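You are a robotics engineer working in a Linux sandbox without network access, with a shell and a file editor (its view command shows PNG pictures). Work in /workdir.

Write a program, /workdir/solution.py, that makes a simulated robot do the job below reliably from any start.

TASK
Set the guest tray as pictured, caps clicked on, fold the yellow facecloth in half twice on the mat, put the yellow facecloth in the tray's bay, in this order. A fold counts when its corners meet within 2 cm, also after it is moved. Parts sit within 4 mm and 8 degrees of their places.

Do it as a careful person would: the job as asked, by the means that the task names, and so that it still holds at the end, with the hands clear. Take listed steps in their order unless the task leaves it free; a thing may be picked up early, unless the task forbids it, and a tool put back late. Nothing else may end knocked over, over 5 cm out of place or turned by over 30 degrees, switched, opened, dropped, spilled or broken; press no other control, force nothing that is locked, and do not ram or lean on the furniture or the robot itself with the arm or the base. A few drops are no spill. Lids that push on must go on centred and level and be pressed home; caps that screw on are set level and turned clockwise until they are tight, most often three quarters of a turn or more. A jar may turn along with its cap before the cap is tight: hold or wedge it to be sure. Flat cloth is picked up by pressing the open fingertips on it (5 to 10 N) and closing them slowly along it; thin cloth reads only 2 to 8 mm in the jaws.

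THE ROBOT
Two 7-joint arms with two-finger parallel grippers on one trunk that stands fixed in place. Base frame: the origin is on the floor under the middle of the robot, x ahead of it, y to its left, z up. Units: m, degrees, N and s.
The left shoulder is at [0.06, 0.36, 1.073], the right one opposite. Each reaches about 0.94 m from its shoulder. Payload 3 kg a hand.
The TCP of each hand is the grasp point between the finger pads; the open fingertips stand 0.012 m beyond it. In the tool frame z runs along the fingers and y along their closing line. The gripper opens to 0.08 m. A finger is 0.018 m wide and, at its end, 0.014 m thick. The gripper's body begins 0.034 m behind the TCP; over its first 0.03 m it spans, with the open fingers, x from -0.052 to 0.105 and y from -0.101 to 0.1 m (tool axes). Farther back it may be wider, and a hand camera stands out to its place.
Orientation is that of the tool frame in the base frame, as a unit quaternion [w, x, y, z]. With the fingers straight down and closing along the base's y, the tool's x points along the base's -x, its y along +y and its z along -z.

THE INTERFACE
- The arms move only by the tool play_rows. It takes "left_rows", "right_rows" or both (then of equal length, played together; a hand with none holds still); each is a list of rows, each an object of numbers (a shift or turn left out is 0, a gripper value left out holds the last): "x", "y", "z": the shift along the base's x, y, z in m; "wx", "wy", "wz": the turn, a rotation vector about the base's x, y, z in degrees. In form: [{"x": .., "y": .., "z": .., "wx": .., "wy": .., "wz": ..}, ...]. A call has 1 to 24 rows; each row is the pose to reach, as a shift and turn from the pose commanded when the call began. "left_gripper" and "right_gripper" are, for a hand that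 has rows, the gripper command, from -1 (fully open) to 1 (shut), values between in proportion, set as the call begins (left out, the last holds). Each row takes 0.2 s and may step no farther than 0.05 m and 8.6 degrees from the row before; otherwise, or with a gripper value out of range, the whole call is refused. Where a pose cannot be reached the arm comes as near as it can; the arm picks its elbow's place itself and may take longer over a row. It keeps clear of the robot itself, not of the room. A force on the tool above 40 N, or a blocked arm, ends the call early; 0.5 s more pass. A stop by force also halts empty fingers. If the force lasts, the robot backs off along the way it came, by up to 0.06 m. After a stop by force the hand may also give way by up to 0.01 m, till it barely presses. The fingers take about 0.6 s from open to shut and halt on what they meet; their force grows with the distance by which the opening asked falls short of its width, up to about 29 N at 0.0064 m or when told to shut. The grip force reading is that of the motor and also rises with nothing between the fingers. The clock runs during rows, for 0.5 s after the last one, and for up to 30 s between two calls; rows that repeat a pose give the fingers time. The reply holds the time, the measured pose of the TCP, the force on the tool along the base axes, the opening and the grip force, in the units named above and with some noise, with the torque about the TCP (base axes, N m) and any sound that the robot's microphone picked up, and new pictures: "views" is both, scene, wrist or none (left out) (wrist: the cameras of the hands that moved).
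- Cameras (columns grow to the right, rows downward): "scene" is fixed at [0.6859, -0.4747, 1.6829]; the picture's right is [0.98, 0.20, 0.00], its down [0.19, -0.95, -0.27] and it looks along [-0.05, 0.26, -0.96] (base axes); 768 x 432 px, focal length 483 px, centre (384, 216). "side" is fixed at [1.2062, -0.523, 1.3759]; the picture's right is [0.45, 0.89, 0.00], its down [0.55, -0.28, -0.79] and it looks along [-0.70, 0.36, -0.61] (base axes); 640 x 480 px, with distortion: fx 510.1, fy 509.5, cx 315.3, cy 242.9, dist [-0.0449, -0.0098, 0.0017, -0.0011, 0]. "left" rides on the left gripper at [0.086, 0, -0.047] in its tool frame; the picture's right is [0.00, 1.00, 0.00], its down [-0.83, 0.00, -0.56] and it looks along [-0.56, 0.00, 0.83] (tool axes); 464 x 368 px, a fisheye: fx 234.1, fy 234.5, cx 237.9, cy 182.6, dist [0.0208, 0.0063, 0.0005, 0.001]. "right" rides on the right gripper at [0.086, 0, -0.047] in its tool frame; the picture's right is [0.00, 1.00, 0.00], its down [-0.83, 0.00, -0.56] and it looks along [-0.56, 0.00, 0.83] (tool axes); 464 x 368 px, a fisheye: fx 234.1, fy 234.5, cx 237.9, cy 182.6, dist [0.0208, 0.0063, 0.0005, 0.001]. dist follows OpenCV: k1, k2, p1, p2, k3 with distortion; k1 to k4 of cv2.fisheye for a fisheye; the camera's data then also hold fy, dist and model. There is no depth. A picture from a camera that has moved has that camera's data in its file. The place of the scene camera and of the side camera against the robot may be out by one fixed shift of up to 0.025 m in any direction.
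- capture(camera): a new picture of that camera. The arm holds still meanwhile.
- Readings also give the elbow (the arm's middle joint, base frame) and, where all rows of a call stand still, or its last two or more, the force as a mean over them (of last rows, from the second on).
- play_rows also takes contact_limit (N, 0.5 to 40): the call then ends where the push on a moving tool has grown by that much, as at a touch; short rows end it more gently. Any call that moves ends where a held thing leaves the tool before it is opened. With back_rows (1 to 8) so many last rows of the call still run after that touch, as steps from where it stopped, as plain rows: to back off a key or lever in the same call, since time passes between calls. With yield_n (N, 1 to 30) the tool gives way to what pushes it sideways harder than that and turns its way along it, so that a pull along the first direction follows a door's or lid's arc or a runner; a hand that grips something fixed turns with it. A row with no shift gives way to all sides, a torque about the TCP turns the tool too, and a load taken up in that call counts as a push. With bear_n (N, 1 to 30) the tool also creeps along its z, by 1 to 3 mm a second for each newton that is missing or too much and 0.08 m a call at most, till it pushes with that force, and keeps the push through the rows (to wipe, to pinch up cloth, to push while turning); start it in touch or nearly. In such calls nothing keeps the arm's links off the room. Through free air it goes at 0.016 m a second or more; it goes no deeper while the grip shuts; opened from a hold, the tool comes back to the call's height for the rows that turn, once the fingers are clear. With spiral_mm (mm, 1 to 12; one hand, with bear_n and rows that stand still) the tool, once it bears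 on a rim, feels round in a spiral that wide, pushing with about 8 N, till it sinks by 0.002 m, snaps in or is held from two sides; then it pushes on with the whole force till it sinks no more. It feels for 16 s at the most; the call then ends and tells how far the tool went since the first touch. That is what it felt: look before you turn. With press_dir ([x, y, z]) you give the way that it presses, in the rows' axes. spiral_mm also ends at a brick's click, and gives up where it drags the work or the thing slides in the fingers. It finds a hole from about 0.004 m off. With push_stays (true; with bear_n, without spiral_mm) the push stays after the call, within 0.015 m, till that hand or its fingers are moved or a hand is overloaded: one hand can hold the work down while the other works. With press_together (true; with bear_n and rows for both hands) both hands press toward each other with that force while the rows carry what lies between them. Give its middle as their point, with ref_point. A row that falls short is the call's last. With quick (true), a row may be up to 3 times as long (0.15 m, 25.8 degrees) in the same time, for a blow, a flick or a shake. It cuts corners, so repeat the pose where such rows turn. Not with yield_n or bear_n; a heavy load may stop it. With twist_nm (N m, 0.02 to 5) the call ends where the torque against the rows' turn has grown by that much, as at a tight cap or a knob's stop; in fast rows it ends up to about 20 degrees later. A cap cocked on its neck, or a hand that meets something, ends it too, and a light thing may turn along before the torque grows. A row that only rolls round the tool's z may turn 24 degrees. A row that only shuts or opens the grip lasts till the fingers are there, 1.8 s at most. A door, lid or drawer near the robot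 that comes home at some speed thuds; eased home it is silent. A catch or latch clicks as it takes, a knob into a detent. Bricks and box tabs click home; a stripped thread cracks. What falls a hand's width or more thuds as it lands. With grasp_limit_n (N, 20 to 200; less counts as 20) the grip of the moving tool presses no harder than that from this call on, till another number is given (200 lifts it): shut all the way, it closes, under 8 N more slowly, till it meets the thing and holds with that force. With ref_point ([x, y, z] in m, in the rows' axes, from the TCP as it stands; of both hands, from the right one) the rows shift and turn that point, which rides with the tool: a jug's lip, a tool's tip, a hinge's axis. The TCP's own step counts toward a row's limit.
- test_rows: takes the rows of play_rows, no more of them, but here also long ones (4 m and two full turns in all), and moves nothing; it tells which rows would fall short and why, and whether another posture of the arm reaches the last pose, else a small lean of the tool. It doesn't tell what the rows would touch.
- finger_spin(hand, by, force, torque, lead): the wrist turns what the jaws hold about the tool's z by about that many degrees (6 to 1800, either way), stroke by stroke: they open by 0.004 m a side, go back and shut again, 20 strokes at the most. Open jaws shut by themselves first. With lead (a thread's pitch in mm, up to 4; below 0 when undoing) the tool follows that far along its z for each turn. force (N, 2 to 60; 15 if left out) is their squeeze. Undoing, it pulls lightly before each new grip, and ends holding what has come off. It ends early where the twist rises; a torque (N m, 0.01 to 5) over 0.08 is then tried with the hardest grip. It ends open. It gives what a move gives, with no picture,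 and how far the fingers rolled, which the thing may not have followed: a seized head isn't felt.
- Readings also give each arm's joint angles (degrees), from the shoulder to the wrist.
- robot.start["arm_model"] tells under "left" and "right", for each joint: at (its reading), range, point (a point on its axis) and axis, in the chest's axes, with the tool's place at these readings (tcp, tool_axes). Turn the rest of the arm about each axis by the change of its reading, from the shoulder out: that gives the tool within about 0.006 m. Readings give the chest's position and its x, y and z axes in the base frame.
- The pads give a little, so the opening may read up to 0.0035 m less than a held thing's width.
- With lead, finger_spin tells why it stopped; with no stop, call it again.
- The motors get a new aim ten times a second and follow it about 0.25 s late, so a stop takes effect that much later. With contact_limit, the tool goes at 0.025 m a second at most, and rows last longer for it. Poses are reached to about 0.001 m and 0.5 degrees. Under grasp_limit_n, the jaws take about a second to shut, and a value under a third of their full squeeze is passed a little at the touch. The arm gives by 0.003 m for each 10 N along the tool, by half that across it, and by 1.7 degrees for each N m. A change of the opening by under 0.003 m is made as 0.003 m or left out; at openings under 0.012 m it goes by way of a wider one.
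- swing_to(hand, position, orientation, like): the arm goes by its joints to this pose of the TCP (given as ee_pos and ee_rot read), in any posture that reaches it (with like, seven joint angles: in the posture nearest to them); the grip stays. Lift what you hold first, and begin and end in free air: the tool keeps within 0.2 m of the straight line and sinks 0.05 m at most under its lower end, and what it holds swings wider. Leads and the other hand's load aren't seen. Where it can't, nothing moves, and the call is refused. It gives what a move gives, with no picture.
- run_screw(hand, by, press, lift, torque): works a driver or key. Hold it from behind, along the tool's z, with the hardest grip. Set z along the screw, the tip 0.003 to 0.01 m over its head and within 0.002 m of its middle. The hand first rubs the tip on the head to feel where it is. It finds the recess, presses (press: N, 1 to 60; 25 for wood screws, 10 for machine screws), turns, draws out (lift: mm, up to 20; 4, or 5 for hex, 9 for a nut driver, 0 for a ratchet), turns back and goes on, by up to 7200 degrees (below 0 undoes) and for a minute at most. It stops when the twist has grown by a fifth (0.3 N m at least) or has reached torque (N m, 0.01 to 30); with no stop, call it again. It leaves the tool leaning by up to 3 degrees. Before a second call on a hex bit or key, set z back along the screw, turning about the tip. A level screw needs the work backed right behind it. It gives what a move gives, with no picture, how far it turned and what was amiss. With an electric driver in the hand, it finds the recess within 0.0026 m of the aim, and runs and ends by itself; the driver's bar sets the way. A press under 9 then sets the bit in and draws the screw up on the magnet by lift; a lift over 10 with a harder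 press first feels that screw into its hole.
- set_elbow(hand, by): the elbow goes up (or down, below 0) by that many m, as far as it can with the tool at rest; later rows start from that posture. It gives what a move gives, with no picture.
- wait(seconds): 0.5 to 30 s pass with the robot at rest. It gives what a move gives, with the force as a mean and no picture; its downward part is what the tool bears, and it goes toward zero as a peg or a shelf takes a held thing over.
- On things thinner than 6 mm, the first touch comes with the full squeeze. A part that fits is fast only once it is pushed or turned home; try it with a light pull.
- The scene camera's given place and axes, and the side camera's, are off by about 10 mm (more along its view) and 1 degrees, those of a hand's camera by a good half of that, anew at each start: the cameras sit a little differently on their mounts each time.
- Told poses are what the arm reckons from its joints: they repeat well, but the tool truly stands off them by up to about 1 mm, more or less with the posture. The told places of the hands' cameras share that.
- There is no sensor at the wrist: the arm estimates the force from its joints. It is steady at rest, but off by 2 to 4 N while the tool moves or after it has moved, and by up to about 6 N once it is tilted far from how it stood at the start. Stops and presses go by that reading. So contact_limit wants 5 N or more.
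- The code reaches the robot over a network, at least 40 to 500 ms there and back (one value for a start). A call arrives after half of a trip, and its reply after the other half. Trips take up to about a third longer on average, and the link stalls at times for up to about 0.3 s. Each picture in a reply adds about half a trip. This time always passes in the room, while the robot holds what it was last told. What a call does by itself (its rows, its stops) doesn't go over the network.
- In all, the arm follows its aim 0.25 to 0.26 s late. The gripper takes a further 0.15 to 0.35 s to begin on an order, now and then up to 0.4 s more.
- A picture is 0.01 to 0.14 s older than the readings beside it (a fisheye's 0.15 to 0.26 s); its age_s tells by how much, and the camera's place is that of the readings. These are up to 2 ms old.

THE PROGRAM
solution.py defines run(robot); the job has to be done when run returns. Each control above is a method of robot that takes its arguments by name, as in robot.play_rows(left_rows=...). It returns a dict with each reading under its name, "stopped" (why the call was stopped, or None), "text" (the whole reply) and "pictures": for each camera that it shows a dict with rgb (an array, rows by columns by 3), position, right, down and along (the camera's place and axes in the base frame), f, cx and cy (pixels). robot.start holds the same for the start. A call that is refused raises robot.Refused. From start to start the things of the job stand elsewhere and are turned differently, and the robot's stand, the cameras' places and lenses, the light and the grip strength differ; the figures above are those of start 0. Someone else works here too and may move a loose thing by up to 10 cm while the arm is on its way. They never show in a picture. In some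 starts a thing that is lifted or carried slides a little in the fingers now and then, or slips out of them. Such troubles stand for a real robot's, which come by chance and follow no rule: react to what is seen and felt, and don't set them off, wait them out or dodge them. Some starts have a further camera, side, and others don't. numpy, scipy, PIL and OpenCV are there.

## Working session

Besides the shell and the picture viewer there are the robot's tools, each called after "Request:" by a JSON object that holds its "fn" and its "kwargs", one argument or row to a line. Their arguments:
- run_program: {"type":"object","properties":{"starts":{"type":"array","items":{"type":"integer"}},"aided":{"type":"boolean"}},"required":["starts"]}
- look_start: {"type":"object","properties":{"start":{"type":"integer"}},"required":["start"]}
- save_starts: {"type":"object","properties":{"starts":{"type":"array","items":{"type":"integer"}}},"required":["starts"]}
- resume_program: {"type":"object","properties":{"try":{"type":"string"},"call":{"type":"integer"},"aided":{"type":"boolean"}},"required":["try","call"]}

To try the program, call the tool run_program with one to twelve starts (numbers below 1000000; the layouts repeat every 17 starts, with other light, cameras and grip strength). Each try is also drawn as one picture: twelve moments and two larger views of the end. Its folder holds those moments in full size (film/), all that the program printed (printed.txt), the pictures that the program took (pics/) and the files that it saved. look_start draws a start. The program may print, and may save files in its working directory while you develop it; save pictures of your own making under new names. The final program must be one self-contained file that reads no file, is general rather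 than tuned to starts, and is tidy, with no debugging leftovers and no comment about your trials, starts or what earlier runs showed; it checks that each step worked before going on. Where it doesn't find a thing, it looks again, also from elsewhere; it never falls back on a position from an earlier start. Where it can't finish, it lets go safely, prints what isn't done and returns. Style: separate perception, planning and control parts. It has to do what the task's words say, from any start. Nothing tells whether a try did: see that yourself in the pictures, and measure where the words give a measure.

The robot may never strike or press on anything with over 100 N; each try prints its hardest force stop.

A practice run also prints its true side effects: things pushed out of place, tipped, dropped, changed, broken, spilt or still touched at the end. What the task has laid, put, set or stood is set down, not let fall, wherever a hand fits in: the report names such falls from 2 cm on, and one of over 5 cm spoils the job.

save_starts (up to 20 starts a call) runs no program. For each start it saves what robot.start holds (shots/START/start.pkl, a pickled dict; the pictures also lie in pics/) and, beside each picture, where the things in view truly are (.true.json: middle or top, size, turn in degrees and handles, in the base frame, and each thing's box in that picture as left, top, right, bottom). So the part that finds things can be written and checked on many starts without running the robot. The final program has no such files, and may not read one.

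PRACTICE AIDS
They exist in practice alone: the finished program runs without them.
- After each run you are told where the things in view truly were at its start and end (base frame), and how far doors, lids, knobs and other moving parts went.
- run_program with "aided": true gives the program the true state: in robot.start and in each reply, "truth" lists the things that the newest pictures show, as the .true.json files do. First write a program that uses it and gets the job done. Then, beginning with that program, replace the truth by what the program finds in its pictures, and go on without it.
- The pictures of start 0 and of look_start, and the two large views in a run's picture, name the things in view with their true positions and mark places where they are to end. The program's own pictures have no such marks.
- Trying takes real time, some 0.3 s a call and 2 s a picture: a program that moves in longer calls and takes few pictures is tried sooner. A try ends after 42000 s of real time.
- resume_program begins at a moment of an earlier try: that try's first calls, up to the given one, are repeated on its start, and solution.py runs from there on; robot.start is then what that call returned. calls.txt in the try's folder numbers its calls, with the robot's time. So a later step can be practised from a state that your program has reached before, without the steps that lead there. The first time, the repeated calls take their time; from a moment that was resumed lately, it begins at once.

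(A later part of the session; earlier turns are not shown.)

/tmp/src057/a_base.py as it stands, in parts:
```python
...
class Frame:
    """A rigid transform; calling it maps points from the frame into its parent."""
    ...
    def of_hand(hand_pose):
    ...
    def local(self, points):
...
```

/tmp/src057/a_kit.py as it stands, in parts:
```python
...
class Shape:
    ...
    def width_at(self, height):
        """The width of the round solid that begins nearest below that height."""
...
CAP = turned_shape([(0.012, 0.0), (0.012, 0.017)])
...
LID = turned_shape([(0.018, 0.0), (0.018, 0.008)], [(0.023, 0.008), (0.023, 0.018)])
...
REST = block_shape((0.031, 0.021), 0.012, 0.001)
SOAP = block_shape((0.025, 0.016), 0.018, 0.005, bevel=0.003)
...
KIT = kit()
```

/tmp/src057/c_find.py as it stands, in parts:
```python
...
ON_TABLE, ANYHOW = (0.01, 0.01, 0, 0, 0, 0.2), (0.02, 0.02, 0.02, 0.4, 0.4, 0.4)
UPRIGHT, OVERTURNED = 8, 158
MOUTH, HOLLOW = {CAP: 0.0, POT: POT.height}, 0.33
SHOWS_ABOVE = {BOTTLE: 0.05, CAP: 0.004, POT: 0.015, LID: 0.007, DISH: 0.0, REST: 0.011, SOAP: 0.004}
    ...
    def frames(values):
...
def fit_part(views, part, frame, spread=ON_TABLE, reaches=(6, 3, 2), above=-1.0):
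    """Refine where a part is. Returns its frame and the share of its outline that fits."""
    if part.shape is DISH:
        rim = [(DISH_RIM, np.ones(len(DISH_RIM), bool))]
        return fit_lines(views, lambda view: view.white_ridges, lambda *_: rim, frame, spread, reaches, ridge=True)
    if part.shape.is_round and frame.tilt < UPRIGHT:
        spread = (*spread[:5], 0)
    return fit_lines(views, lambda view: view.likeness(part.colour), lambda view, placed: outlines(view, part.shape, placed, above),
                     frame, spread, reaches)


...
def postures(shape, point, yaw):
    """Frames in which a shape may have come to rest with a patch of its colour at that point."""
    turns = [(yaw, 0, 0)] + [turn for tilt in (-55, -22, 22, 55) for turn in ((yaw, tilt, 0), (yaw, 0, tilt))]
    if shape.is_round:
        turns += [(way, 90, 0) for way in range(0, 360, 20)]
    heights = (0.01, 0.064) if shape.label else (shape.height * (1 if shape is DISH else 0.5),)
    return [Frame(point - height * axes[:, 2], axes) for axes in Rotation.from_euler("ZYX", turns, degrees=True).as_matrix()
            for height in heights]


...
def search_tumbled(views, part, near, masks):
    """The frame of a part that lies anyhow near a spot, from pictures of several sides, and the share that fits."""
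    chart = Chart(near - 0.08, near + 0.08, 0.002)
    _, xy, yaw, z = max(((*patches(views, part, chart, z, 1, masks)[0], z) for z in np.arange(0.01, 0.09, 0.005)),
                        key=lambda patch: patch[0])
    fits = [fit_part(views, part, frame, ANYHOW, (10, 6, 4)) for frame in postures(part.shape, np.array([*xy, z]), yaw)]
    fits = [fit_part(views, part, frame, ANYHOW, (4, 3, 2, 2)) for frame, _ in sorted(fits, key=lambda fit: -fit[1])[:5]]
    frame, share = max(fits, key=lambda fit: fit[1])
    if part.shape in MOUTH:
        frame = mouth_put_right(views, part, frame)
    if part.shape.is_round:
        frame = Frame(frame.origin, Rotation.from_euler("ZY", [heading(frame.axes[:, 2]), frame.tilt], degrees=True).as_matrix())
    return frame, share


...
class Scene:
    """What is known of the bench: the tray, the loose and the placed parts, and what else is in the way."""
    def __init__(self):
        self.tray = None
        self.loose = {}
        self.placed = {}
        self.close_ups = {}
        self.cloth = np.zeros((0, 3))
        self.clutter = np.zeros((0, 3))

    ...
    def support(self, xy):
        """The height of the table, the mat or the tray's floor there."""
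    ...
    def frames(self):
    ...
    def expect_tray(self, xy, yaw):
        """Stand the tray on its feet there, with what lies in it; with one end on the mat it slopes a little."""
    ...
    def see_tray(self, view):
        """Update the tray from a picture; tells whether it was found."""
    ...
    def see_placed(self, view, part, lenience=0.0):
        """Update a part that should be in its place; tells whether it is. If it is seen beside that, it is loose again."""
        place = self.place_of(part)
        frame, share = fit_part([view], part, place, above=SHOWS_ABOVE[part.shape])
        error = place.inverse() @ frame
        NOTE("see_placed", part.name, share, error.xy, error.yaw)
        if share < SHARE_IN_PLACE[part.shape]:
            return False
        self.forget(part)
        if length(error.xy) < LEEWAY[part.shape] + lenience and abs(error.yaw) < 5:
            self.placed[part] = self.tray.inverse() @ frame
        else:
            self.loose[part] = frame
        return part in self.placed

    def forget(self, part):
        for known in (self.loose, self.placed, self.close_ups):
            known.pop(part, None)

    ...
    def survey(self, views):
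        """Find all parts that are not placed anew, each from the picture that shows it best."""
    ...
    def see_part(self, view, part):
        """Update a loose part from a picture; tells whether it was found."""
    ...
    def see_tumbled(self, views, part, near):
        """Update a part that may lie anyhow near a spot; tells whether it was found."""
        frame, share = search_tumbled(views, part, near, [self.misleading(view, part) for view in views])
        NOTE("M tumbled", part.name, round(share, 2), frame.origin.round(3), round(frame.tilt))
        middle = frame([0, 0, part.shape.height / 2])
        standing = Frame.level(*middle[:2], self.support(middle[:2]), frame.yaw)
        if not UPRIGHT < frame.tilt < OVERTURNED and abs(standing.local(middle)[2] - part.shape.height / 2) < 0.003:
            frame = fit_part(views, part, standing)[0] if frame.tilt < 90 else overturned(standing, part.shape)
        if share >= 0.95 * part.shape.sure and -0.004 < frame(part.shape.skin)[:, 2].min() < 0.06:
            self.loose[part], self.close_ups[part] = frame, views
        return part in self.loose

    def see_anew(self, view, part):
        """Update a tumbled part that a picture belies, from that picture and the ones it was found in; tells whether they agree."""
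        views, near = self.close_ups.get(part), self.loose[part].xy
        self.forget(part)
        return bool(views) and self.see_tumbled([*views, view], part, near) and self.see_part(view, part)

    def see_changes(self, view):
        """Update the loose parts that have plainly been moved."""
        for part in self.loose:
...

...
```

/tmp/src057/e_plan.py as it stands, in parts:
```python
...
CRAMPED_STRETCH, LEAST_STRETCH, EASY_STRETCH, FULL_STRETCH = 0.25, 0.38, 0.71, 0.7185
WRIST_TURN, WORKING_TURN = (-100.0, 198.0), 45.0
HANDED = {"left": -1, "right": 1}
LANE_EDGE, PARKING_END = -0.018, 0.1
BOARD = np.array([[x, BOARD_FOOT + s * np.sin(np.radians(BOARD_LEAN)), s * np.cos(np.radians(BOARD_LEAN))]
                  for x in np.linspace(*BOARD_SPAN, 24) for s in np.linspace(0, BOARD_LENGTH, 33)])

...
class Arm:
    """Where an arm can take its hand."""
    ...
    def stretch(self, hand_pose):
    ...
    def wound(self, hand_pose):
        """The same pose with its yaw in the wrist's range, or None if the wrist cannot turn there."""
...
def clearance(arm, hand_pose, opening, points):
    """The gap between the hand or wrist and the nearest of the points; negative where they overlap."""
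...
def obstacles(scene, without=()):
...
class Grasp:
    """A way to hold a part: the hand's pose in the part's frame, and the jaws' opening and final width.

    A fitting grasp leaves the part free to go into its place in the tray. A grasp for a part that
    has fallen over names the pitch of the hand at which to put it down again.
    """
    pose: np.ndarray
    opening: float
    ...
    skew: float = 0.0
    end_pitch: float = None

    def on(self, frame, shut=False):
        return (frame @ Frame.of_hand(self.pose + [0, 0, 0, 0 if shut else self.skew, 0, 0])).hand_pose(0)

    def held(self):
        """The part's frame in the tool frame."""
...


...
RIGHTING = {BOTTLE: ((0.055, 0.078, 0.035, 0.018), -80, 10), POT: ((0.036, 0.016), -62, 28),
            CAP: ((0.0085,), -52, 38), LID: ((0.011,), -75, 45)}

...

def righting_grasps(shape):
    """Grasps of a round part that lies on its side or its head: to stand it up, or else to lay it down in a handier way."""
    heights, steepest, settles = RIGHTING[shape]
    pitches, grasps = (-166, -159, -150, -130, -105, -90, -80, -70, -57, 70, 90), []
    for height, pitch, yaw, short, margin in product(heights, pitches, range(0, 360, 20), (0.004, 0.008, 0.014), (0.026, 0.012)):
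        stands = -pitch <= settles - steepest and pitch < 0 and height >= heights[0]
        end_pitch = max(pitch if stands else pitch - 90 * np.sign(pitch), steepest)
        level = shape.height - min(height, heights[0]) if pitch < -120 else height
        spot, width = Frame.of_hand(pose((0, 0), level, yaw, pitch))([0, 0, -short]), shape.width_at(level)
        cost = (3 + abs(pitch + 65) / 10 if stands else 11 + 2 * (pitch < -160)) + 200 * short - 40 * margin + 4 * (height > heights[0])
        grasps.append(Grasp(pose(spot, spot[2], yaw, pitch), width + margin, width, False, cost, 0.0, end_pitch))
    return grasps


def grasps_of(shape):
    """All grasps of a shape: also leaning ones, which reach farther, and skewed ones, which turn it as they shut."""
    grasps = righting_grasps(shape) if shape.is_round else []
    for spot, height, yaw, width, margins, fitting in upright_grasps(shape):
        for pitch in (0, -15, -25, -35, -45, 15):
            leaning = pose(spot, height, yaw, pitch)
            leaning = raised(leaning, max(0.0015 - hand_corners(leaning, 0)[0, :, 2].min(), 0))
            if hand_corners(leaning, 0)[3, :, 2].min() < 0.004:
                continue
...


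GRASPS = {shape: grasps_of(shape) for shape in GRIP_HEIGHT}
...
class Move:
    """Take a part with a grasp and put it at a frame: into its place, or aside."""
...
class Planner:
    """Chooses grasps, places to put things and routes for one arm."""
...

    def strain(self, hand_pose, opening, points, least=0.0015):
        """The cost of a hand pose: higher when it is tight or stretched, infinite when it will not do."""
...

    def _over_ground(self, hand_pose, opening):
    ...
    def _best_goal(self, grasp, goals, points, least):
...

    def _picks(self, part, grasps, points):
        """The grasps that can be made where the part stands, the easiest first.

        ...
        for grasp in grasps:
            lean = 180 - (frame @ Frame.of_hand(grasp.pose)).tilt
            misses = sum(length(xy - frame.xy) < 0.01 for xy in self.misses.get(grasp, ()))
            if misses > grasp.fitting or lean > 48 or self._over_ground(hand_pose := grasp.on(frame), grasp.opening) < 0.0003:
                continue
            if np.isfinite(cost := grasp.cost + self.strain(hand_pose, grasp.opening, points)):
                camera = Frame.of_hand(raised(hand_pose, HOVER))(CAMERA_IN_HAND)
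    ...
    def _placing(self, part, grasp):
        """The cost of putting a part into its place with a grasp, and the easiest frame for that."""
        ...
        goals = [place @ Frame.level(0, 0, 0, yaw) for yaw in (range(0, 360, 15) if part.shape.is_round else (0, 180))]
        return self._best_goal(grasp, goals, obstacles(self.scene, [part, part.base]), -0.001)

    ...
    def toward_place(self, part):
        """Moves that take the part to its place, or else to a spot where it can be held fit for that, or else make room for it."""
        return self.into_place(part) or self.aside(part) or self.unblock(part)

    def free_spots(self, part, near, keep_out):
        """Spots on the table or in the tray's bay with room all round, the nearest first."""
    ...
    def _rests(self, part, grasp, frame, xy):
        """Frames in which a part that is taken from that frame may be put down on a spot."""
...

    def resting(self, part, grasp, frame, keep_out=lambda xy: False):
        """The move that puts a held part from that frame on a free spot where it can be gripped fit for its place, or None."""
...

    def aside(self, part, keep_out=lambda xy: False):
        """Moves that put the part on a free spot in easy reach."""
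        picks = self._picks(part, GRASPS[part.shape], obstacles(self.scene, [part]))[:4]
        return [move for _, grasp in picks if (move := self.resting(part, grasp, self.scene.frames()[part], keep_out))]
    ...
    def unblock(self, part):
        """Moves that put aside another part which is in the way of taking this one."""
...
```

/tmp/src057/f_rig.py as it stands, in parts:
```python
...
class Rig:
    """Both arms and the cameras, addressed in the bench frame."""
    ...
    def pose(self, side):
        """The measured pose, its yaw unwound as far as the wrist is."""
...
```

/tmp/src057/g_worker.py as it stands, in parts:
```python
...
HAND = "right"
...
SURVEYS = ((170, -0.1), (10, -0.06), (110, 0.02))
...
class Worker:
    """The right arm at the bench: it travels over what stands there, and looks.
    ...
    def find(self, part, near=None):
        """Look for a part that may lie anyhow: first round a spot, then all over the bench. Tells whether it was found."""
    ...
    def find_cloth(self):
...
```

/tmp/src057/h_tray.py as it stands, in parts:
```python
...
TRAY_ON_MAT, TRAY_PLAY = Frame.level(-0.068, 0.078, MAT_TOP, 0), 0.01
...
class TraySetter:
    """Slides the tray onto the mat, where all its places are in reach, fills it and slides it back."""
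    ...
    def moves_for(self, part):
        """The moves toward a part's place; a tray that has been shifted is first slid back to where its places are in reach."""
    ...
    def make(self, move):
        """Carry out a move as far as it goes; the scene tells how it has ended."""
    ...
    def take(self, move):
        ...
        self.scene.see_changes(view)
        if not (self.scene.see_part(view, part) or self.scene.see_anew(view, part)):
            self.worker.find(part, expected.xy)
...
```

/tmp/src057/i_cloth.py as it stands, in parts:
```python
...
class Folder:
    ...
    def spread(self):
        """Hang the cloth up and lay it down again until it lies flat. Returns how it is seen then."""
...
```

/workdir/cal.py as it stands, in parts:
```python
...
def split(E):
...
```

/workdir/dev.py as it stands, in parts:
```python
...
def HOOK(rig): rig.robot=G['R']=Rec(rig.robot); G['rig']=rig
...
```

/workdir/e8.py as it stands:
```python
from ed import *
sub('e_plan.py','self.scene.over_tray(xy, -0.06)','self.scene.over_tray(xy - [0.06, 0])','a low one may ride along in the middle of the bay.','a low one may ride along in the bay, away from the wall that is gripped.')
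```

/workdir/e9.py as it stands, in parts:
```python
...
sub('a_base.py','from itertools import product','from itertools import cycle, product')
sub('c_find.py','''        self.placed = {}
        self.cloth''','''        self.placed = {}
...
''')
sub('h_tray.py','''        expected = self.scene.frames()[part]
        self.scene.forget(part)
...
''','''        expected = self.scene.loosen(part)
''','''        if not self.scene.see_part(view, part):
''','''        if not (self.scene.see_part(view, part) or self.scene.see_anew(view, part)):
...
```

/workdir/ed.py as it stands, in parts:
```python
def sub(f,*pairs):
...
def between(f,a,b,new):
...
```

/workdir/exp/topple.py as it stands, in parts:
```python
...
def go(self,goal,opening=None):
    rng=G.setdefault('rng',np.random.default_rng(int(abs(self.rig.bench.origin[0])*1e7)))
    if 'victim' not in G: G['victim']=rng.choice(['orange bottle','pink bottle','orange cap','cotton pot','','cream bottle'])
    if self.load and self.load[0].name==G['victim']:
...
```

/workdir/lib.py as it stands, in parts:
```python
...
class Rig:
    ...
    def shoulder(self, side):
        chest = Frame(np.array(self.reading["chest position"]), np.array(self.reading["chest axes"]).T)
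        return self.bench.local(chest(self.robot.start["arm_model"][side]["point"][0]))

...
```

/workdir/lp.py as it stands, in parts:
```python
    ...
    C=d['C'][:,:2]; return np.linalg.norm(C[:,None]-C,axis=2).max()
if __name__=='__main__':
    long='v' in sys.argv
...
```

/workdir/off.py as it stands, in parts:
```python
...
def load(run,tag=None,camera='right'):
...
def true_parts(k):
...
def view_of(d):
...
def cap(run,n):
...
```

```bash
cd /workdir && cat > e10.py <<'E'
from ed import *
sub('c_find.py',
'''    """Refine where a part is. Returns its frame and the share of its outline that fits."""
''','''    """Refine where a part is. Returns its frame and the share of its outline that fits.

    The soap rest's sides lose their colour in the shade, so its lean is told by its top alone.
    """
''',
'''        spread = (*spread[:5], 0)
''','''        spread = (*spread[:5], 0)
    if part.shape is REST and (len(views) > 1 or frame.tilt > UPRIGHT):
        above = SHOWS_ABOVE[REST]
''',
'''    if shape.is_round:
        turns += [(way, 90, 0) for way in range(0, 360, 20)]
''','''    if shape.is_round:
        turns += [(way, 90, 0) for way in range(0, 360, 20)] + [(yaw, 180, 0)] * (shape is LID)
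    elif shape is SOAP:
        turns += [turn for way in range(0, 180, 20) for turn in ((way, 90, 0), (way, 0, 90))]
''',
'''    fits = [fit_part(views, part, frame, ANYHOW, (10, 6, 4)) for frame in postures(part.shape, np.array([*xy, z]), yaw)]
    fits = [fit_part(views, part, frame, ANYHOW, (4, 3, 2, 2)) for frame, _ in sorted(fits, key=lambda fit: -fit[1])[:5]]
    frame, share = max(fits, key=lambda fit: fit[1])
''','''
    def merit(fit):
        return fit[1] - (fit[0](part.shape.skin)[:, 2].min() < SUNKEN)

    fits = [fit_part(views, part, frame, ANYHOW, (10, 6, 4)) for frame in postures(part.shape, np.array([*xy, z]), yaw)]
    fits = [fit_part(views, part, frame, ANYHOW, (4, 3, 2, 2)) for frame, _ in sorted(fits, key=merit)[-5:]]
    frame, share = max(fits, key=merit)
''',
'UPRIGHT, OVERTURNED = 8, 158','UPRIGHT, OVERTURNED, SUNKEN = 8, 158, -0.004',
'and -0.004 < frame(part.shape.skin)','and SUNKEN < frame(part.shape.skin)',
'''            self.loose[part], self.close_ups[part] = frame, views
''','''            self.loose[part] = frame
''',
'        self.close_ups = {}\n','',
'(self.loose, self.placed, self.close_ups)','(self.loose, self.placed)')
between('c_find.py','    def see_anew(','    def see_changes(','')
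sub('h_tray.py','if not (self.scene.see_part(view, part) or self.scene.see_anew(view, part)):','if not self.scene.see_part(view, part):')
sub('e_plan.py',
'''    has fallen over names the pitch of the hand at which to put it down again.
''','''    has fallen over names the pitch of the hand at which to put it down again, and whether it still lies then.
''',
'''    end_pitch: float = None
''','''    end_pitch: float = None
    lays: bool = False
''',
'''    def held(self):''','''    def lean(self, frame):
        """How far the fingers are from pointing straight down."""
        return 180 - (frame @ Frame.of_hand(self.pose)).tilt

    def held(self):''',
'LID: ((0.011,), -75, 45)}','LID: ((0.011,), -75, 45), SOAP: ((0.009,), -55, 45)}',
'''    grasps = righting_grasps(shape) if shape.is_round else []
''','''    grasps = righting_grasps(shape) if shape in RIGHTING else []
''',
'''            lean = 180 - (frame @ Frame.of_hand(grasp.pose)).tilt
''','',
'if misses > grasp.fitting or lean > 48 or self._over_ground(hand_pose := grasp.on(frame), grasp.opening) < 0.0003:',
'''if (misses > grasp.fitting or grasp.lean(frame) > MOST_LEAN
                    or self._over_ground(hand_pose := grasp.on(frame), grasp.opening) < 0.0003):''',
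'WRIST_TURN, WORKING_TURN = (-100.0, 198.0), 45.0','WRIST_TURN, WORKING_TURN, MOST_LEAN = (-100.0, 198.0), 45.0, 48.0')
between('e_plan.py','def righting_grasps(','def grasps_of(','''def righting_grasps(shape):
    """Grasps of a part that lies on its side or its head: to stand it up, or else to lay it down in a handier way.

    A cap or pot that has rolled against something can only be taken by its ends.
    """
    heights, steepest, settles = RIGHTING[shape]
    pitches, yaws, grasps = (-166, -159, -150, -130, -105, -90, -80, -70, -57, 70, 90), range(0, 360, 20 if shape.is_round else 90), []
    for height, pitch, yaw, short, margin in product(heights, pitches, yaws, (0.004, 0.008, 0.014), (0.026, 0.012)):
        stands = -pitch <= settles - steepest and pitch < 0 and height >= heights[0]
        end_pitch = max(pitch if stands else pitch - 90 * np.sign(pitch), steepest)
        level = shape.height - min(height, heights[0]) if pitch < -120 else height
        spot = Frame.of_hand(pose((0, 0), level, yaw, pitch))([0, 0, -short])
        width = shape.width_at(level) if shape.is_round else 2 * shape.half[yaw % 180 == 0]
        cost = (3 + abs(pitch + 65) / 10 if stands else 11 + 2 * (pitch < -160)) + 200 * short - 40 * margin + 4 * (height > heights[0])
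        grasps.append(Grasp(pose(spot, spot[2], yaw, pitch), width + margin, width, False, cost, 0.0, end_pitch, not stands))
    for yaw, short in product(yaws, (0.004, 0.009) * (shape in MOUTH)):
        spot = Frame.of_hand(pose((0, 0), shape.height / 2, yaw, 0, 90))([0, 0, -short])
        grasps.append(Grasp(pose(spot, spot[2], yaw, 0, 90), shape.height + 0.016, shape.height, False, 14 + 200 * short, 0.0, 0.0, True))
    return grasps


''')
between('e_plan.py','    def resting(','    def aside(','''    def _sequels(self, part, grasp):
        """The grasps that take a part further once this one has put it down."""
        if grasp.lays:
            return [other for other in GRASPS[part.shape] if other.end_pitch is not None and not other.lays][::6]
        return [other for other in GRASPS[part.shape] if other.fitting and (part.shape.is_round or np.isfinite(self._placing(part, other)[0]))]

    def resting(self, part, grasp, frame, keep_out=lambda xy: False):
        """The move that puts a held part from that frame on a free spot with room for its next grasp, or None."""
        points, sequels = obstacles(self.scene, [part]), self._sequels(part, grasp)
        spots = self.free_spots(part, frame.xy, keep_out)
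        for xy in spots[::2] + spots[1::2]:
            cost, goal = self._best_goal(grasp, self._rests(part, grasp, frame, xy), points, 0.004)
            settled = goal if grasp.lays else Frame.level(*xy, self.scene.support(xy), goal.yaw)
            if np.isfinite(cost) and any(other.lean(settled) < MOST_LEAN and self.strain(other.on(settled), other.opening, points, 0.006) < 2
                                         for other in sequels):
                return Move(part, grasp, goal, False)
        return None

''')
E
python e10.py && python build.py && cat build.py && grep -n "move pink\|M find pink" runs/057_start19/log.txt | sed -n '5,8p;26,40p' | cut -c1-150; ./py pp.py 57_19 182 184 186 188 192 203
```

```text
import sys,glob,re
# build.py [exp file | dev]  -> solution.py ; no argument: the final file without hooks. lib.py is always written
src=''.join(open(f).read() for f in sorted(glob.glob('/workdir/src/*.py')))
open('/workdir/lib.py','w').write(src)
if len(sys.argv)>1: src+="\n\nimport sys; sys.path.insert(0,'/workdir')\nfrom dev import *\nG['Trouble']=Trouble\n"+(open(sys.argv[1]).read() if sys.argv[1]!='dev' else '')
else:
    src=''.join(l for l in src.splitlines(True) if not re.match(r'\s*(NOTE|CHECK|MISS|CLOTH|HOOK|STAGE)\(|\s*self\.debug',l))
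    assert not re.search(r'\b(NOTE|CHECK|MISS|CLOTH|HOOK|STAGE)\(',src)
compile(src,'solution.py','exec')
open('/workdir/solution.py','w').write(src)
209: #103 capture right move pink bottle
227: #112 capture right move pink bottle
240:> M find pink bottle ([258, -33, 16], 91) true [257, -34, 15] 90 #118
241:> move pink bottle False [  -0.0127   -0.0046    0.0514  200.     -105.        0.    ] 0.0560 [0.2539 0.0862]
420: #206 capture right move pink bottle
433:> M find pink bottle ([274, 63, 15], 90) true [274, 62, 15] 90 #212
434:> move pink bottle False [  -0.0039    0.        0.017   180.     -105.        0.    ] 0.0560 [0.2504 0.096 ]
439: #215 capture right move pink bottle
459: #225 capture right move pink bottle
472:> M find pink bottle ([274, 63, 15], 90) true [274, 62, 15] 90 #231
473:> move pink bottle False [  -0.0039    0.        0.017   180.     -105.        0.    ] 0.0560 [0.2504 0.096 ]
478: #234 capture right move pink bottle
498: #244 capture right move pink bottle
511:> M find pink bottle ([273, 63, 16], 90) true [274, 62, 15] 90 #250
512:> move pink bottle False [  -0.0039    0.        0.017   180.     -105.        0.    ] 0.0560 [0.2504 0.096 ]
517: #253 capture right move pink bottle
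537: #263 capture right move pink bottle
550:> M find pink bottle ([274, 63, 15], 90) true [274, 61, 15] 90 #269
551:> move pink bottle False [  -0.0039    0.        0.017   180.     -105.        0.    ] 0.0560 [0.2504 0.096 ]
```

View /workdir/v/a.png

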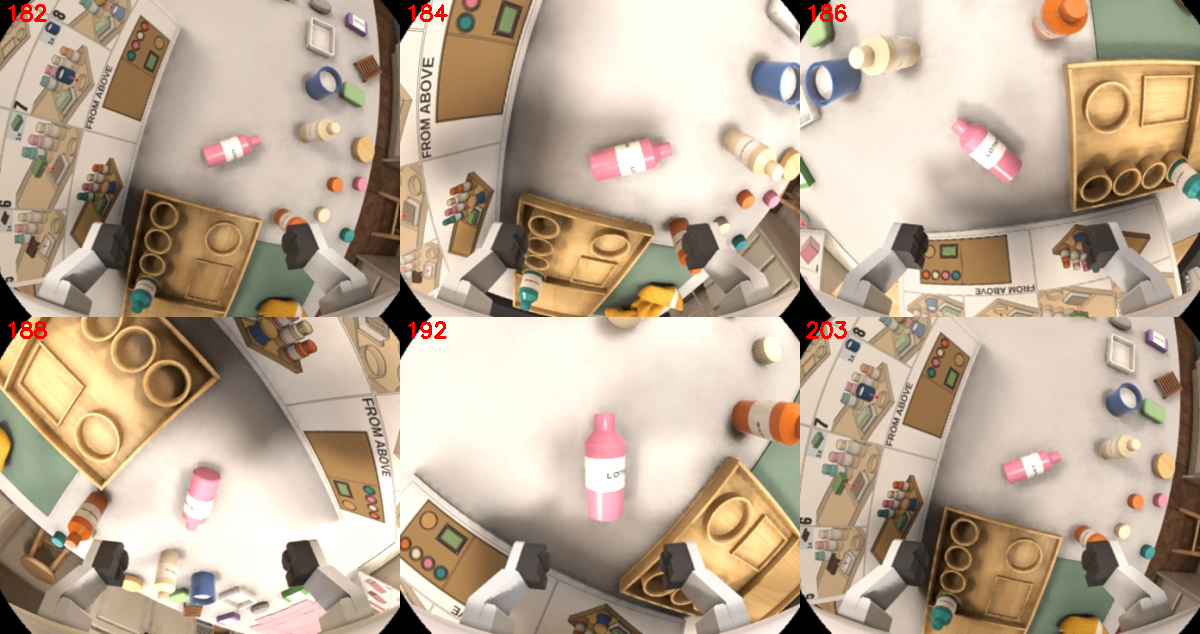

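```bash
cd /workdir && cat > a48.py <<'E'
from off import *
import time
P_={p.name:p for p in KIT}
def case(k,name,ns,near,placed,trayn,gone=()):
    run=f'057_start{k}'; part=P_[name]; s=Scene(); s.expect_tray(TRAY_ON_MAT.xy,0); s.see_tray(view_of(cap(run,trayn)))
    d=cap(run,ns[0]); bench=Frame(*d['bench'])
    st=pickle.load(open(f'/workdir/shots/{k%17}/start.pkl','rb')); chest=Frame(np.array(st['chest position']),np.array(st['chest axes']).T); arm=Arm(bench.local(chest(st['arm_model']['right']['point'][0])))
    for p,f in true_parts(k).items():
        if KIT.index(p) in placed: s.placed[p]=Frame.level(*p.place,0)
        elif p is not part and KIT.index(p) not in gone: s.loose[p]=f
    pickle.dump(dict(b=d['bench'],m=d['mounts']['right'],g=d['greys']['right'],t=(s.tray.xy,s.tray.yaw),p={p.name:(f.origin,f.axes) for p,f in s.loose.items()},placed=list(placed),part=name,near=near),open(f'/workdir/v/c{k}_{KIT.index(part)}.pkl','wb'))
    t=time.time(); ok=s.see_tumbled([view_of(cap(run,n)) for n in ns],part,np.array(near)); print(k,name,ok,ok and (s.loose[part]([0,0,part.shape.height/2])*1000,s.loose[part].tilt),'%.1fs'%(time.time()-t))
    pl=Planner(s,arm)
    for _ in range(4):
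        if not ok: break
        t=time.time(); ms=pl.toward_place(part)
        if not ms: print('   none %.1fs'%(time.time()-t)); break
        m=ms[0]; print('   ',m.part.name,m.final,m.grasp.pose*[1e3,1e3,1e3,1,1,1],m.grasp.lays,m.grasp.end_pitch,'hand',m.grasp.on(s.frames()[m.part])*[1e3,1e3,1e3,1,1,1],'->',m.goal.origin*1e3,round(m.goal.tilt),'%.1fs'%(time.time()-t))
        if m.final: break
        s.forget(m.part); s.loose[m.part]=m.goal if m.grasp.lays else Frame.level(*m.goal.xy,s.support(m.goal.xy),m.goal.yaw)
if __name__=='__main__':
  case(19,'pink bottle',(208,210,212),(.27,.06),[0],206)
  case(20,'soap',(335,337,339),(.3,-.057),range(10),333)
  case(25,'pot lid',(324,326,328),(.26,-.01),range(12),309)
  case(28,'orange cap',(229,232,234),(.3,.175),range(7),215)
  case(28,'soap rest',(282,284,286),(.14,.015),[*range(7),8],266,gone=[7])
  case(28,'soap rest',(388,390,392),(.14,.03),[*range(7),8],266,gone=[7])
E
./py a48.py
```

```text
19 pink bottle True (array([273.69,  63.05,  15.3 ]), 90.50634596503892) 0.9s
    pink bottle False [  -3.86    0.     16.96  180.   -105.      0.  ] True -15 hand [260.65  82.    19.37 124.54 -14.49   0.  ] -> [203.08  83.24  15.06] 90 1.2s
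    pink bottle False [ -3.76   0.    56.37 180.   -70.     0.  ] False -70 hand [259.3   79.12  18.82 175.8   20.     0.  ] -> [323.73  81.5    0.  ] 0 1.3s
    pink bottle True [ 0.  0. 55. 75.  0.  0.] False None hand [323.73  81.5   55.    67.39  -0.     0.  ] -> [ 77.42 129.54   8.86] 1 0.2s
20 soap True (array([305.07, -57.52,  25.26]), 90.23716901306608) 0.5s
    soap False [ -4.   0.   9. 180. -90.   0.] False -55 hand [305.08 -57.53  29.26 155.44   0.24  -0.13] -> [278.14 -37.7   18.43] 35 0.3s
    soap True [ 0.   0.  18.5 90.   0.   0. ] False None hand [278.14 -37.7   18.5   80.77  -0.     0.  ] -> [66.1  38.78 25.03] 1 0.0s
25 pot lid True (array([260.02, -10.6 ,   9.  ]), 180.0) 0.5s
    pot lid False [  -1.1    -0.92    3.27  220.   -159.      0.  ] True -69 hand [260.18 -12.03  14.73  96.79  21.    -0.  ] -> [297.32 -59.87  39.93] 90 0.7s
    pot lid False [ -2.88  -2.42  12.37 220.   -70.     0.  ] False -70 hand [ 307.47  -52.8    43.69 -145.14   20.      0.  ] -> [303.08 -55.85  29.87] 0 0.3s
    pot lid True [ 0.  0. 17. 75.  0.  0.] False None hand [303.08 -55.85  17.    69.86  -0.     0.  ] -> [147.04  38.39  47.19] 1 0.2s
28 orange cap True (array([301.64, 174.69,  12.85]), 85.08480011331395) 0.3s
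   none 0.2s
28 soap rest True (array([137.79,  15.47,  21.56]), 16.444675082098954) 0.4s
    soap rest False [  0.    0.   15.5 180.    0.    0. ] False None hand [137.74  12.78  30.67 179.67  -0.25 -16.44] -> [200. -98.   0.] 0 0.4s
    soap rest True [  0.    0.   18.5 270.    0.    0. ] False None hand [ 200.   -98.    18.5 -180.    -0.     0. ] -> [61.17 34.45 13.03] 1 0.0s
28 soap rest True (array([141.25,  34.94,  23.2 ]), 19.224419280225916) 0.4s
   none 0.2s
```

```bash
cd /workdir && cat > a49.py <<'E'
from a48 import *
_tp=Planner.toward_place
def tp(self,part):
    f=self.scene.loose[part]; pts=obstacles(self.scene,[part])
    for g in GRASPS[part.shape]:
        if g.lean(f)<55 and (part.shape is not CAP or g.pose[5]) and not g.skew and (part.shape is CAP or g.pose[4] in (0,-15,15)):
            h=g.on(f); print(g.pose*[1e3,1e3,1e3,1,1,1],round(g.opening,3),'hand',(h*[1e3,1e3,1e3,1,1,1]).round(),'wound',self.arm.wound(h) is not None,'stretch %.3f gap %.1f ground %.1f'%(self.arm.stretch(h),1e3*clearance(self.arm,h,g.opening,pts),1e3*self._over_ground(h,g.opening))) if part.shape is CAP or clearance(self.arm,h,g.opening,pts)>-.0015 else 0
    return []
Planner.toward_place=tp
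case(28,'orange cap',(229,232,234),(.3,.175),range(7),215)
case(28,'soap rest',(388,390,392),(.14,.03),[*range(7),8],266,gone=[7])
E
./py a49.py
```

```text
28 orange cap True (array([301.64, 174.69,  12.85]), 85.08480011331395) 0.3s
[ -2.57   3.06   8.5  220.     0.    90.  ] 0.033 hand [303. 172.  15. 101.  50.   8.] wound True stretch 0.693 gap 1.6 ground -51.6
[ -5.79   6.89   8.5  220.     0.    90.  ] 0.033 hand [304. 168.  19. 101.  50.   8.] wound True stretch 0.690 gap 2.2 ground -48.4
[ -3.46   2.     8.5  240.     0.    90.  ] 0.033 hand [303. 173.  16. 104.  30.   6.] wound True stretch 0.712 gap -3.3 ground -15.3
[ -7.79   4.5    8.5  240.     0.    90.  ] 0.033 hand [304. 171.  21. 104.  30.   6.] wound True stretch 0.709 gap -1.9 ground -11.0
[ -3.94   0.69   8.5  260.     0.    90.  ] 0.033 hand [302. 174.  17. 106.  10.   5.] wound True stretch 0.746 gap -15.5 ground 0.8
[ -8.86   1.56   8.5  260.     0.    90.  ] 0.033 hand [303. 173.  22. 106.  10.   5.] wound True stretch 0.745 gap -15.3 ground 5.7
[ -3.94  -0.69   8.5  280.     0.    90.  ] 0.033 hand [302. 175.  17. 108. -10.   5.] wound True stretch 0.793 gap -28.7 ground 0.8
[ -8.86  -1.56   8.5  280.     0.    90.  ] 0.033 hand [302. 176.  22. 108. -10.   5.] wound True stretch 0.793 gap -28.6 ground 5.7
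[ -3.46  -2.     8.5  300.     0.    90.  ] 0.033 hand [301. 177.  16. 110. -30.   6.] wound True stretch 0.847 gap -34.4 ground -1.1
[ -7.79  -4.5    8.5  300.     0.    90.  ] 0.033 hand [301. 179.  21. 110. -30.   6.] wound True stretch 0.849 gap -37.9 ground 3.2
[ -2.57  -3.06   8.5  320.     0.    90.  ] 0.033 hand [301. 178.  15. 113. -50.   8.] wound True stretch 0.902 gap -55.6 ground -11.2
[ -5.79  -6.89   8.5  320.     0.    90.  ] 0.033 hand [300. 181.  19. 113. -50.   8.] wound True stretch 0.905 gap -56.9 ground -8.0
   none 0.0s
28 soap rest True (array([141.25,  34.94,  23.2 ]), 19.224419280225916) 0.4s
[ 0.   0.  18.5  0.   0.   0. ] 0.051 hand [141.  31.  35.   1.  -1.  19.] wound True stretch 0.506 gap -0.1 ground 2.5
[  0.    0.   18.5   0.  -15.    0. ] 0.051 hand [141.  31.  35.   7. -15.  20.] wound True stretch 0.530 gap -0.1 ground 0.7
[ 0.   0.  15.5  0.   0.   0. ] 0.064 hand [141.  32.  32.   1.  -1.  19.] wound True stretch 0.508 gap -0.7 ground -2.5
[ 0.   0.  15.5  0.   0.   0. ] 0.051 hand [141.  32.  32.   1.  -1.  19.] wound True stretch 0.508 gap -0.1 ground -0.4
[  0.    0.   15.5   0.  -15.    0. ] 0.064 hand [141.  32.  32.   7. -15.  20.] wound True stretch 0.531 gap -1.4 ground -4.3
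[  0.    0.   15.5   0.  -15.    0. ] 0.051 hand [141.  32.  32.   7. -15.  20.] wound True stretch 0.531 gap -1.4 ground -2.2
[-19.    0.   15.5   0.    0.    0. ] 0.064 hand [122.  31.  32.   1.  -1.  19.] wound True stretch 0.499 gap -0.8 ground -2.5
[-19.    0.   15.5   0.    0.    0. ] 0.051 hand [122.  31.  32.   1.  -1.  19.] wound True stretch 0.499 gap 0.7 ground -0.4
[-19.    0.   15.5   0.  -15.    0. ] 0.051 hand [122.  31.  32.   7. -15.  20.] wound True stretch 0.522 gap -1.0 ground -2.2
[19.   0.  15.5  0.   0.   0. ] 0.064 hand [160.  32.  32.   1.  -1.  19.] wound True stretch 0.517 gap -0.5 ground -2.5
[19.   0.  15.5  0.   0.   0. ] 0.051 hand [160.  32.  32.   1.  -1.  19.] wound True stretch 0.517 gap 0.4 ground -0.4
[  0.    0.   18.5 180.    0.    0. ] 0.051 hand [ 141.   31.   35. -179.    1.  -19.] wound True stretch 0.506 gap -0.1 ground 2.5
[  0.    0.   18.5 180.   15.    0. ] 0.051 hand [ 141.   31.   35. -173.   15.  -20.] wound True stretch 0.530 gap -0.1 ground 0.7
[  0.    0.   15.5 180.    0.    0. ] 0.064 hand [ 141.   32.   32. -179.    1.  -19.] wound True stretch 0.508 gap -0.7 ground -2.5
[  0.    0.   15.5 180.    0.    0. ] 0.051 hand [ 141.   32.   32. -179.    1.  -19.] wound True stretch 0.508 gap -0.1 ground -0.4
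[  0.    0.   15.5 180.   15.    0. ] 0.064 hand [ 141.   32.   32. -173.   15.  -20.] wound True stretch 0.531 gap -1.4 ground -4.3
[  0.    0.   15.5 180.   15.    0. ] 0.051 hand [ 141.   32.   32. -173.   15.  -20.] wound True stretch 0.531 gap -1.4 ground -2.2
[-19.    0.   15.5 180.    0.    0. ] 0.064 hand [ 122.   31.   32. -179.    1.  -19.] wound True stretch 0.499 gap -0.8 ground -2.5
[-19.    0.   15.5 180.    0.    0. ] 0.051 hand [ 122.   31.   32. -179.    1.  -19.] wound True stretch 0.499 gap 0.7 ground -0.4
[-19.    0.   15.5 180.   15.    0. ] 0.051 hand [ 122.   31.   32. -173.   15.  -20.] wound True stretch 0.522 gap -1.0 ground -2.2
[ 19.    0.   15.5 180.    0.    0. ] 0.064 hand [ 160.   32.   32. -179.    1.  -19.] wound True stretch 0.517 gap -0.5 ground -2.5
[ 19.    0.   15.5 180.    0.    0. ] 0.051 hand [ 160.   32.   32. -179.    1.  -19.] wound True stretch 0.517 gap 0.4 ground -0.4
   none 0.1s
```

```bash
cd /workdir && cat > e11.py <<'E'
from ed import *
sub('e_plan.py',
'def strain(self, hand_pose, opening, points, least=0.0015):','def strain(self, hand_pose, opening, points, least):',
'def _picks(self, part, grasps, points):','def _picks(self, part, grasps, points, least=CLEAR):',
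'self.strain(hand_pose, grasp.opening, points)):','self.strain(hand_pose, grasp.opening, points, least)):',
'[part, part.base]), -0.001)','[part, part.base]), GRAZING)',
'LANE_EDGE, PARKING_END = -0.018, 0.1\n','LANE_EDGE, PARKING_END = -0.018, 0.1\nCLEAR, GRAZING = 0.0015, -0.001\n',
'self.aside(part) or self.unblock(part)','self.aside(part) or self.unblock(part) or self.aside(part, least=GRAZING)',
'def aside(self, part, keep_out=lambda xy: False):','def aside(self, part, keep_out=lambda xy: False, least=CLEAR):',
'obstacles(self.scene, [part]))[:4]','obstacles(self.scene, [part]), least)[:4]')
E
python e11.py && grep -n "strain(" src/*.py | cut -c1-170 && python build.py && ./py a48.py | tail -4 && sed -n '206,213p' runs/057_start19/calls.txt | cut -c1-80
cat > exp/rep2.py <<'E'
G['stop']='tray'
import glob
def run(robot):
    cs=[pickle.load(open(f,'rb')) for f in glob.glob('/workdir/v/c[0-9]*_*.pkl')]
    want=open('/workdir/v/want.txt').read().split('\n')
    t=robot.start['clock']; name=min((l.split() for l in want if l),key=lambda l:abs(float(l[0])-t))[1]
    R=pickle.load(open(f'/workdir/v/{name}.pkl','rb'))
    if 'arm_model' not in robot.start: robot.start['arm_model']=pickle.load(open('/workdir/shots/0/start.pkl','rb'))['arm_model']
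    rig=Rig(robot); HOOK(rig)
    rig.bench=Frame(*R['b']); rig.mounts[HAND]=Frame(*R['m']); rig.greys[HAND]=R['g']
    w=Worker(rig); s=w.scene; s.expect_tray(*R['t']); P={p.name:p for p in KIT}
    for k in R['placed']: s.placed[KIT[k]]=Frame.level(*KIT[k].place,0)
    for n,f in R['p'].items(): s.loose[P[n]]=Frame(*f)
    t=TraySetter(w); part=P[R['part']]; w.find_cloth(); w.survey(*SURVEYS[0]); w.find(part,np.array(R['near']))
    for k in range(7):
        if part not in s.placed and (m:=t.moves_for(part)): t.make(m[0])
    print('placed',part.name,part in s.placed)
E
python build.py exp/rep2.py; grep -h "^212 " runs/057_start19/calls.txt; grep -h "^339 " runs/057_start20/calls.txt; grep -h "^328 " runs/057_start25/calls.txt; grep -h "^304 " runs/057_start28/calls.txt
```

```text
src/e_plan.py:236:    def strain(self, hand_pose, opening, points, least):
src/e_plan.py:252:        costs = [self.strain(grasp.on(goal, shut=True), grasp.width + 0.007, points, least) for goal in goals]
src/e_plan.py:266:            if np.isfinite(cost := grasp.cost + self.strain(hand_pose, grasp.opening, points, least)):
src/e_plan.py:330:            if np.isfinite(cost) and any(other.lean(settled) < MOST_LEAN and self.strain(other.on(settled), other.opening, points, 0.006) < 2
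src/e_plan2.py:132:            costs = [planner.strain(hand_pose, PINCH_OPENING, points, 0.003) for hand_pose in poses]
    soap rest True [  0.    0.   18.5 270.    0.    0. ] False None hand [ 200.   -98.    18.5 -180.    -0.     0. ] -> [61.17 34.45 13.03] 1 0.0s
28 soap rest True (array([141.25,  34.94,  23.2 ]), 19.224419280225916) 0.4s
    soap rest False [  0.    0.   18.5 180.    0.    0. ] False None hand [ 141.47   30.83   35.   -178.53    0.54  -19.22] -> [280.  42.   0.] 0 0.4s
    soap rest True [ 0.   0.  18.5 90.   0.   0. ] False None hand [280.   42.   18.5  90.   -0.    0. ] -> [61.17 34.45 13.03] 1 0.0s
206 481.0 s capture
207 483.8 s play_rows
208 484.2 s capture
209 489.1 s play_rows
210 489.4 s capture
211 494.1 s play_rows
212 494.4 s capture
213 499.8 s play_rows
212 494.4 s capture
339 769.5 s capture
328 733.5 s capture
304 688.7 s capture
```

```bash
cd /workdir && printf "494.4 c19_1\n769.5 c20_10\n733.5 c25_12\n688.7 c28_9\n" > v/want.txt; ls v/c[0-9]*_*.pkl
```

```text
v/c19_1.pkl
v/c20_10.pkl
v/c25_12.pkl
v/c28_7.pkl
v/c28_9.pkl
```

Request:
{"fn": "resume_program", "kwargs": {
  "try": "057_start19",
  "call": 212,
  "aided": true
}}

```text
start 19: the program ran to its end; ended at 778 s after 121 calls; force stops 0; side effects: none; picture: runs/058_start19/film.png
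truly, at the start (base frame, m): soap dish middle [0.933, -0.212, 0.749], turned 1.0 degrees; soap rest middle [0.923, -0.331, 0.746], turned 133.0 degrees; guest soap middle [0.846, -0.291, 0.749], turned 87.0 degrees; cotton pot middle [0.83, -0.217, 0.763], turned -48.0 degrees; pot lid middle [0.756, -0.333, 0.749], turned 65.0 degrees; shampoo bottle middle [0.698, -0.212, 0.78], turned -1.0 degrees; lotion bottle middle [0.731, -0.265, 0.78], turned 115.0 degrees; shower gel bottle middle [0.746, -0.214, 0.78], turned -3.0 degrees; bath oil bottle middle [0.61, -0.211, 0.78], turned 8.0 degrees; bottle cap middle [0.602, -0.348, 0.748], turned 26.0 degrees; bottle cap middle [0.696, -0.342, 0.748], turned -13.0 degrees; bottle cap middle [0.63, -0.276, 0.748], turned 36.0 degrees; bottle cap middle [0.682, -0.286, 0.748], turned 125.0 degrees; yellow facecloth middle [0.457, -0.126, 0.766], its own corners [[0.394, -0.201, 0.753], [0.457, -0.144, 0.746], [0.599, -0.134, 0.766], [0.376, -0.173, 0.761]], 31% lying open; mat top [0.415, -0.164, 0.743], turned 0.0 degrees; tray's bay top [0.685, -0.084, 0.748], turned 0.0 degrees
truly, at the end (base frame, m): soap dish middle [0.933, -0.212, 0.749], turned 1.0 degrees; soap rest middle [0.923, -0.331, 0.746], turned 133.0 degrees; guest soap middle [0.846, -0.291, 0.749], turned 87.0 degrees; cotton pot middle [0.83, -0.217, 0.763], turned -48.0 degrees; pot lid middle [0.756, -0.333, 0.749], turned 65.0 degrees; shampoo bottle middle [0.676, -0.202, 0.78], turned 59.0 degrees; lotion bottle middle [0.357, -0.132, 0.765], turned 51.0 degrees; shower gel bottle middle [0.746, -0.214, 0.78], turned -3.0 degrees; bath oil bottle middle [0.61, -0.211, 0.78], turned 8.0 degrees; bottle cap middle [0.602, -0.348, 0.748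], turned 26.0 degrees; bottle cap middle [0.696, -0.342, 0.748], turned -13.0 degrees; bottle cap middle [0.63, -0.276, 0.748], turned 36.0 degrees; bottle cap middle [0.682, -0.286, 0.748], turned 125.0 degrees; yellow facecloth middle [0.377, -0.263, 0.77], its own corners [[0.36, -0.299, 0.746], [0.37, -0.283, 0.748], [0.434, -0.322, 0.791], [0.322, -0.269, 0.746]], 20% lying open; mat top [0.415, -0.164, 0.743], turned 0.0 degrees; tray's bay top [0.345, -0.086, 0.751], turned 0.0 degrees
placed pink bottle False
```

Request:
{"fn": "resume_program", "kwargs": {
  "try": "057_start20",
  "call": 339,
  "aided": true
}}

```text
start 20: the program ran to its end; ended at 887 s after 56 calls; force stops 0; side effects: none; picture: runs/059_start20/film.png
truly, at the start (base frame, m): soap dish middle [0.785, -0.522, 0.749], turned -44.0 degrees; soap rest middle [0.737, -0.594, 0.746], turned -69.0 degrees; guest soap middle [0.668, -0.521, 0.749], turned -111.0 degrees; cotton pot middle [0.701, -0.444, 0.763], turned -42.0 degrees; pot lid middle [0.615, -0.469, 0.749], turned -46.0 degrees; shampoo bottle middle [0.57, -0.332, 0.78], turned -26.0 degrees; lotion bottle middle [0.578, -0.514, 0.78], turned 15.0 degrees; shower gel bottle middle [0.625, -0.381, 0.78], turned 12.0 degrees; bath oil bottle middle [0.543, -0.278, 0.78], turned 112.0 degrees; bottle cap middle [0.546, -0.464, 0.748], turned 38.0 degrees; bottle cap middle [0.556, -0.409, 0.748], turned 10.0 degrees; bottle cap middle [0.523, -0.371, 0.748], turned 15.0 degrees; bottle cap middle [0.453, -0.363, 0.748], turned -175.0 degrees; yellow facecloth middle [0.491, -0.085, 0.767], its own corners [[0.397, -0.123, 0.752], [0.478, -0.105, 0.746], [0.609, -0.163, 0.757], [0.404,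 -0.081, 0.766]], 29% lying open; mat top [0.46, -0.126, 0.743], turned -45.0 degrees; tray's bay top [0.708, -0.26, 0.748], turned -45.0 degrees
truly, at the end (base frame, m): soap dish middle [0.532, -0.147, 0.759], turned -45.0 degrees; soap rest middle [0.531, -0.147, 0.76], turned -45.0 degrees; guest soap middle [0.533, -0.148, 0.775], turned 134.0 degrees; cotton pot middle [0.701, -0.444, 0.763], turned -42.0 degrees; pot lid middle [0.615, -0.467, 0.749], turned -46.0 degrees; shampoo bottle middle [0.58, -0.066, 0.79], turned -167.0 degrees; lotion bottle middle [0.608, -0.096, 0.789], turned 122.0 degrees; shower gel bottle middle [0.638, -0.124, 0.789], turned 103.0 degrees; bath oil bottle middle [0.666, -0.153, 0.789], turned -173.0 degrees; bottle cap middle [0.58, -0.066, 0.827], turned 116.0 degrees; bottle cap middle [0.608, -0.096, 0.826], turned 115.0 degrees; bottle cap middle [0.638, -0.124, 0.826], turned 74.0 degrees; bottle cap middle [0.667, -0.153, 0.826], turned -116.0 degrees; yellow facecloth middle [0.359, -0.194, 0.763], its own corners [[0.336, -0.14, 0.746], [0.349, -0.181, 0.746], [0.288, -0.198, 0.749], [0.327, -0.223, 0.804]], 26% lying open; mat top [0.46, -0.126, 0.743], turned -45.0 degrees; tray's bay top [0.467, -0.024, 0.751], turned -45.0 degrees
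placed soap True
```

Request:
{"fn": "resume_program", "kwargs": {
  "try": "057_start25",
  "call": 328,
  "aided": true
}}

```text
start 25: the program ran to its end; ended at 1074 s after 153 calls; force stops 0; side effects: none; picture: runs/060_start25/film.png
truly, at the start (base frame, m): soap dish middle [0.907, -0.134, 0.749], turned -1.0 degrees; soap rest middle [0.908, -0.224, 0.746], turned -84.0 degrees; guest soap middle [0.831, -0.225, 0.749], turned 119.0 degrees; cotton pot middle [0.804, -0.12, 0.763], turned 24.0 degrees; pot lid middle [0.732, -0.173, 0.749], turned 171.0 degrees; shampoo bottle middle [0.645, -0.113, 0.78], turned 8.0 degrees; lotion bottle middle [0.742, -0.108, 0.78], turned 13.0 degrees; shower gel bottle middle [0.741, -0.242, 0.78], turned -7.0 degrees; bath oil bottle middle [0.595, -0.103, 0.78], turned 1.0 degrees; bottle cap middle [0.583, -0.243, 0.748], turned 132.0 degrees; bottle cap middle [0.668, -0.178, 0.748], turned -15.0 degrees; bottle cap middle [0.584, -0.17, 0.748], turned 151.0 degrees; bottle cap middle [0.67, -0.232, 0.748], turned -81.0 degrees; yellow facecloth middle [0.386, -0.041, 0.765], its own corners [[0.3, -0.092, 0.752], [0.378, -0.061, 0.746], [0.521, -0.095, 0.764], [0.295, -0.06, 0.759]], 31% lying open; mat top [0.415, -0.064, 0.743], turned 0.0 degrees; tray's bay top [0.685, 0.016, 0.748], turned 0.0 degrees
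truly, at the end (base frame, m): 
/workdir/dev.py:60: RuntimeWarning: invalid value encountered in arccos
  log('> CHECK',what,part.name if part else '','err mm',np.round(e*1000,1),'yaw %.1f'%((frame.yaw+b.yaw-t['yaw']+90)%180-90),'tilt est %.1f true'%np.degrees(np.arccos(min(1,frame.axes[2,2]))),t.get('tilt'))
placed pot lid False
```

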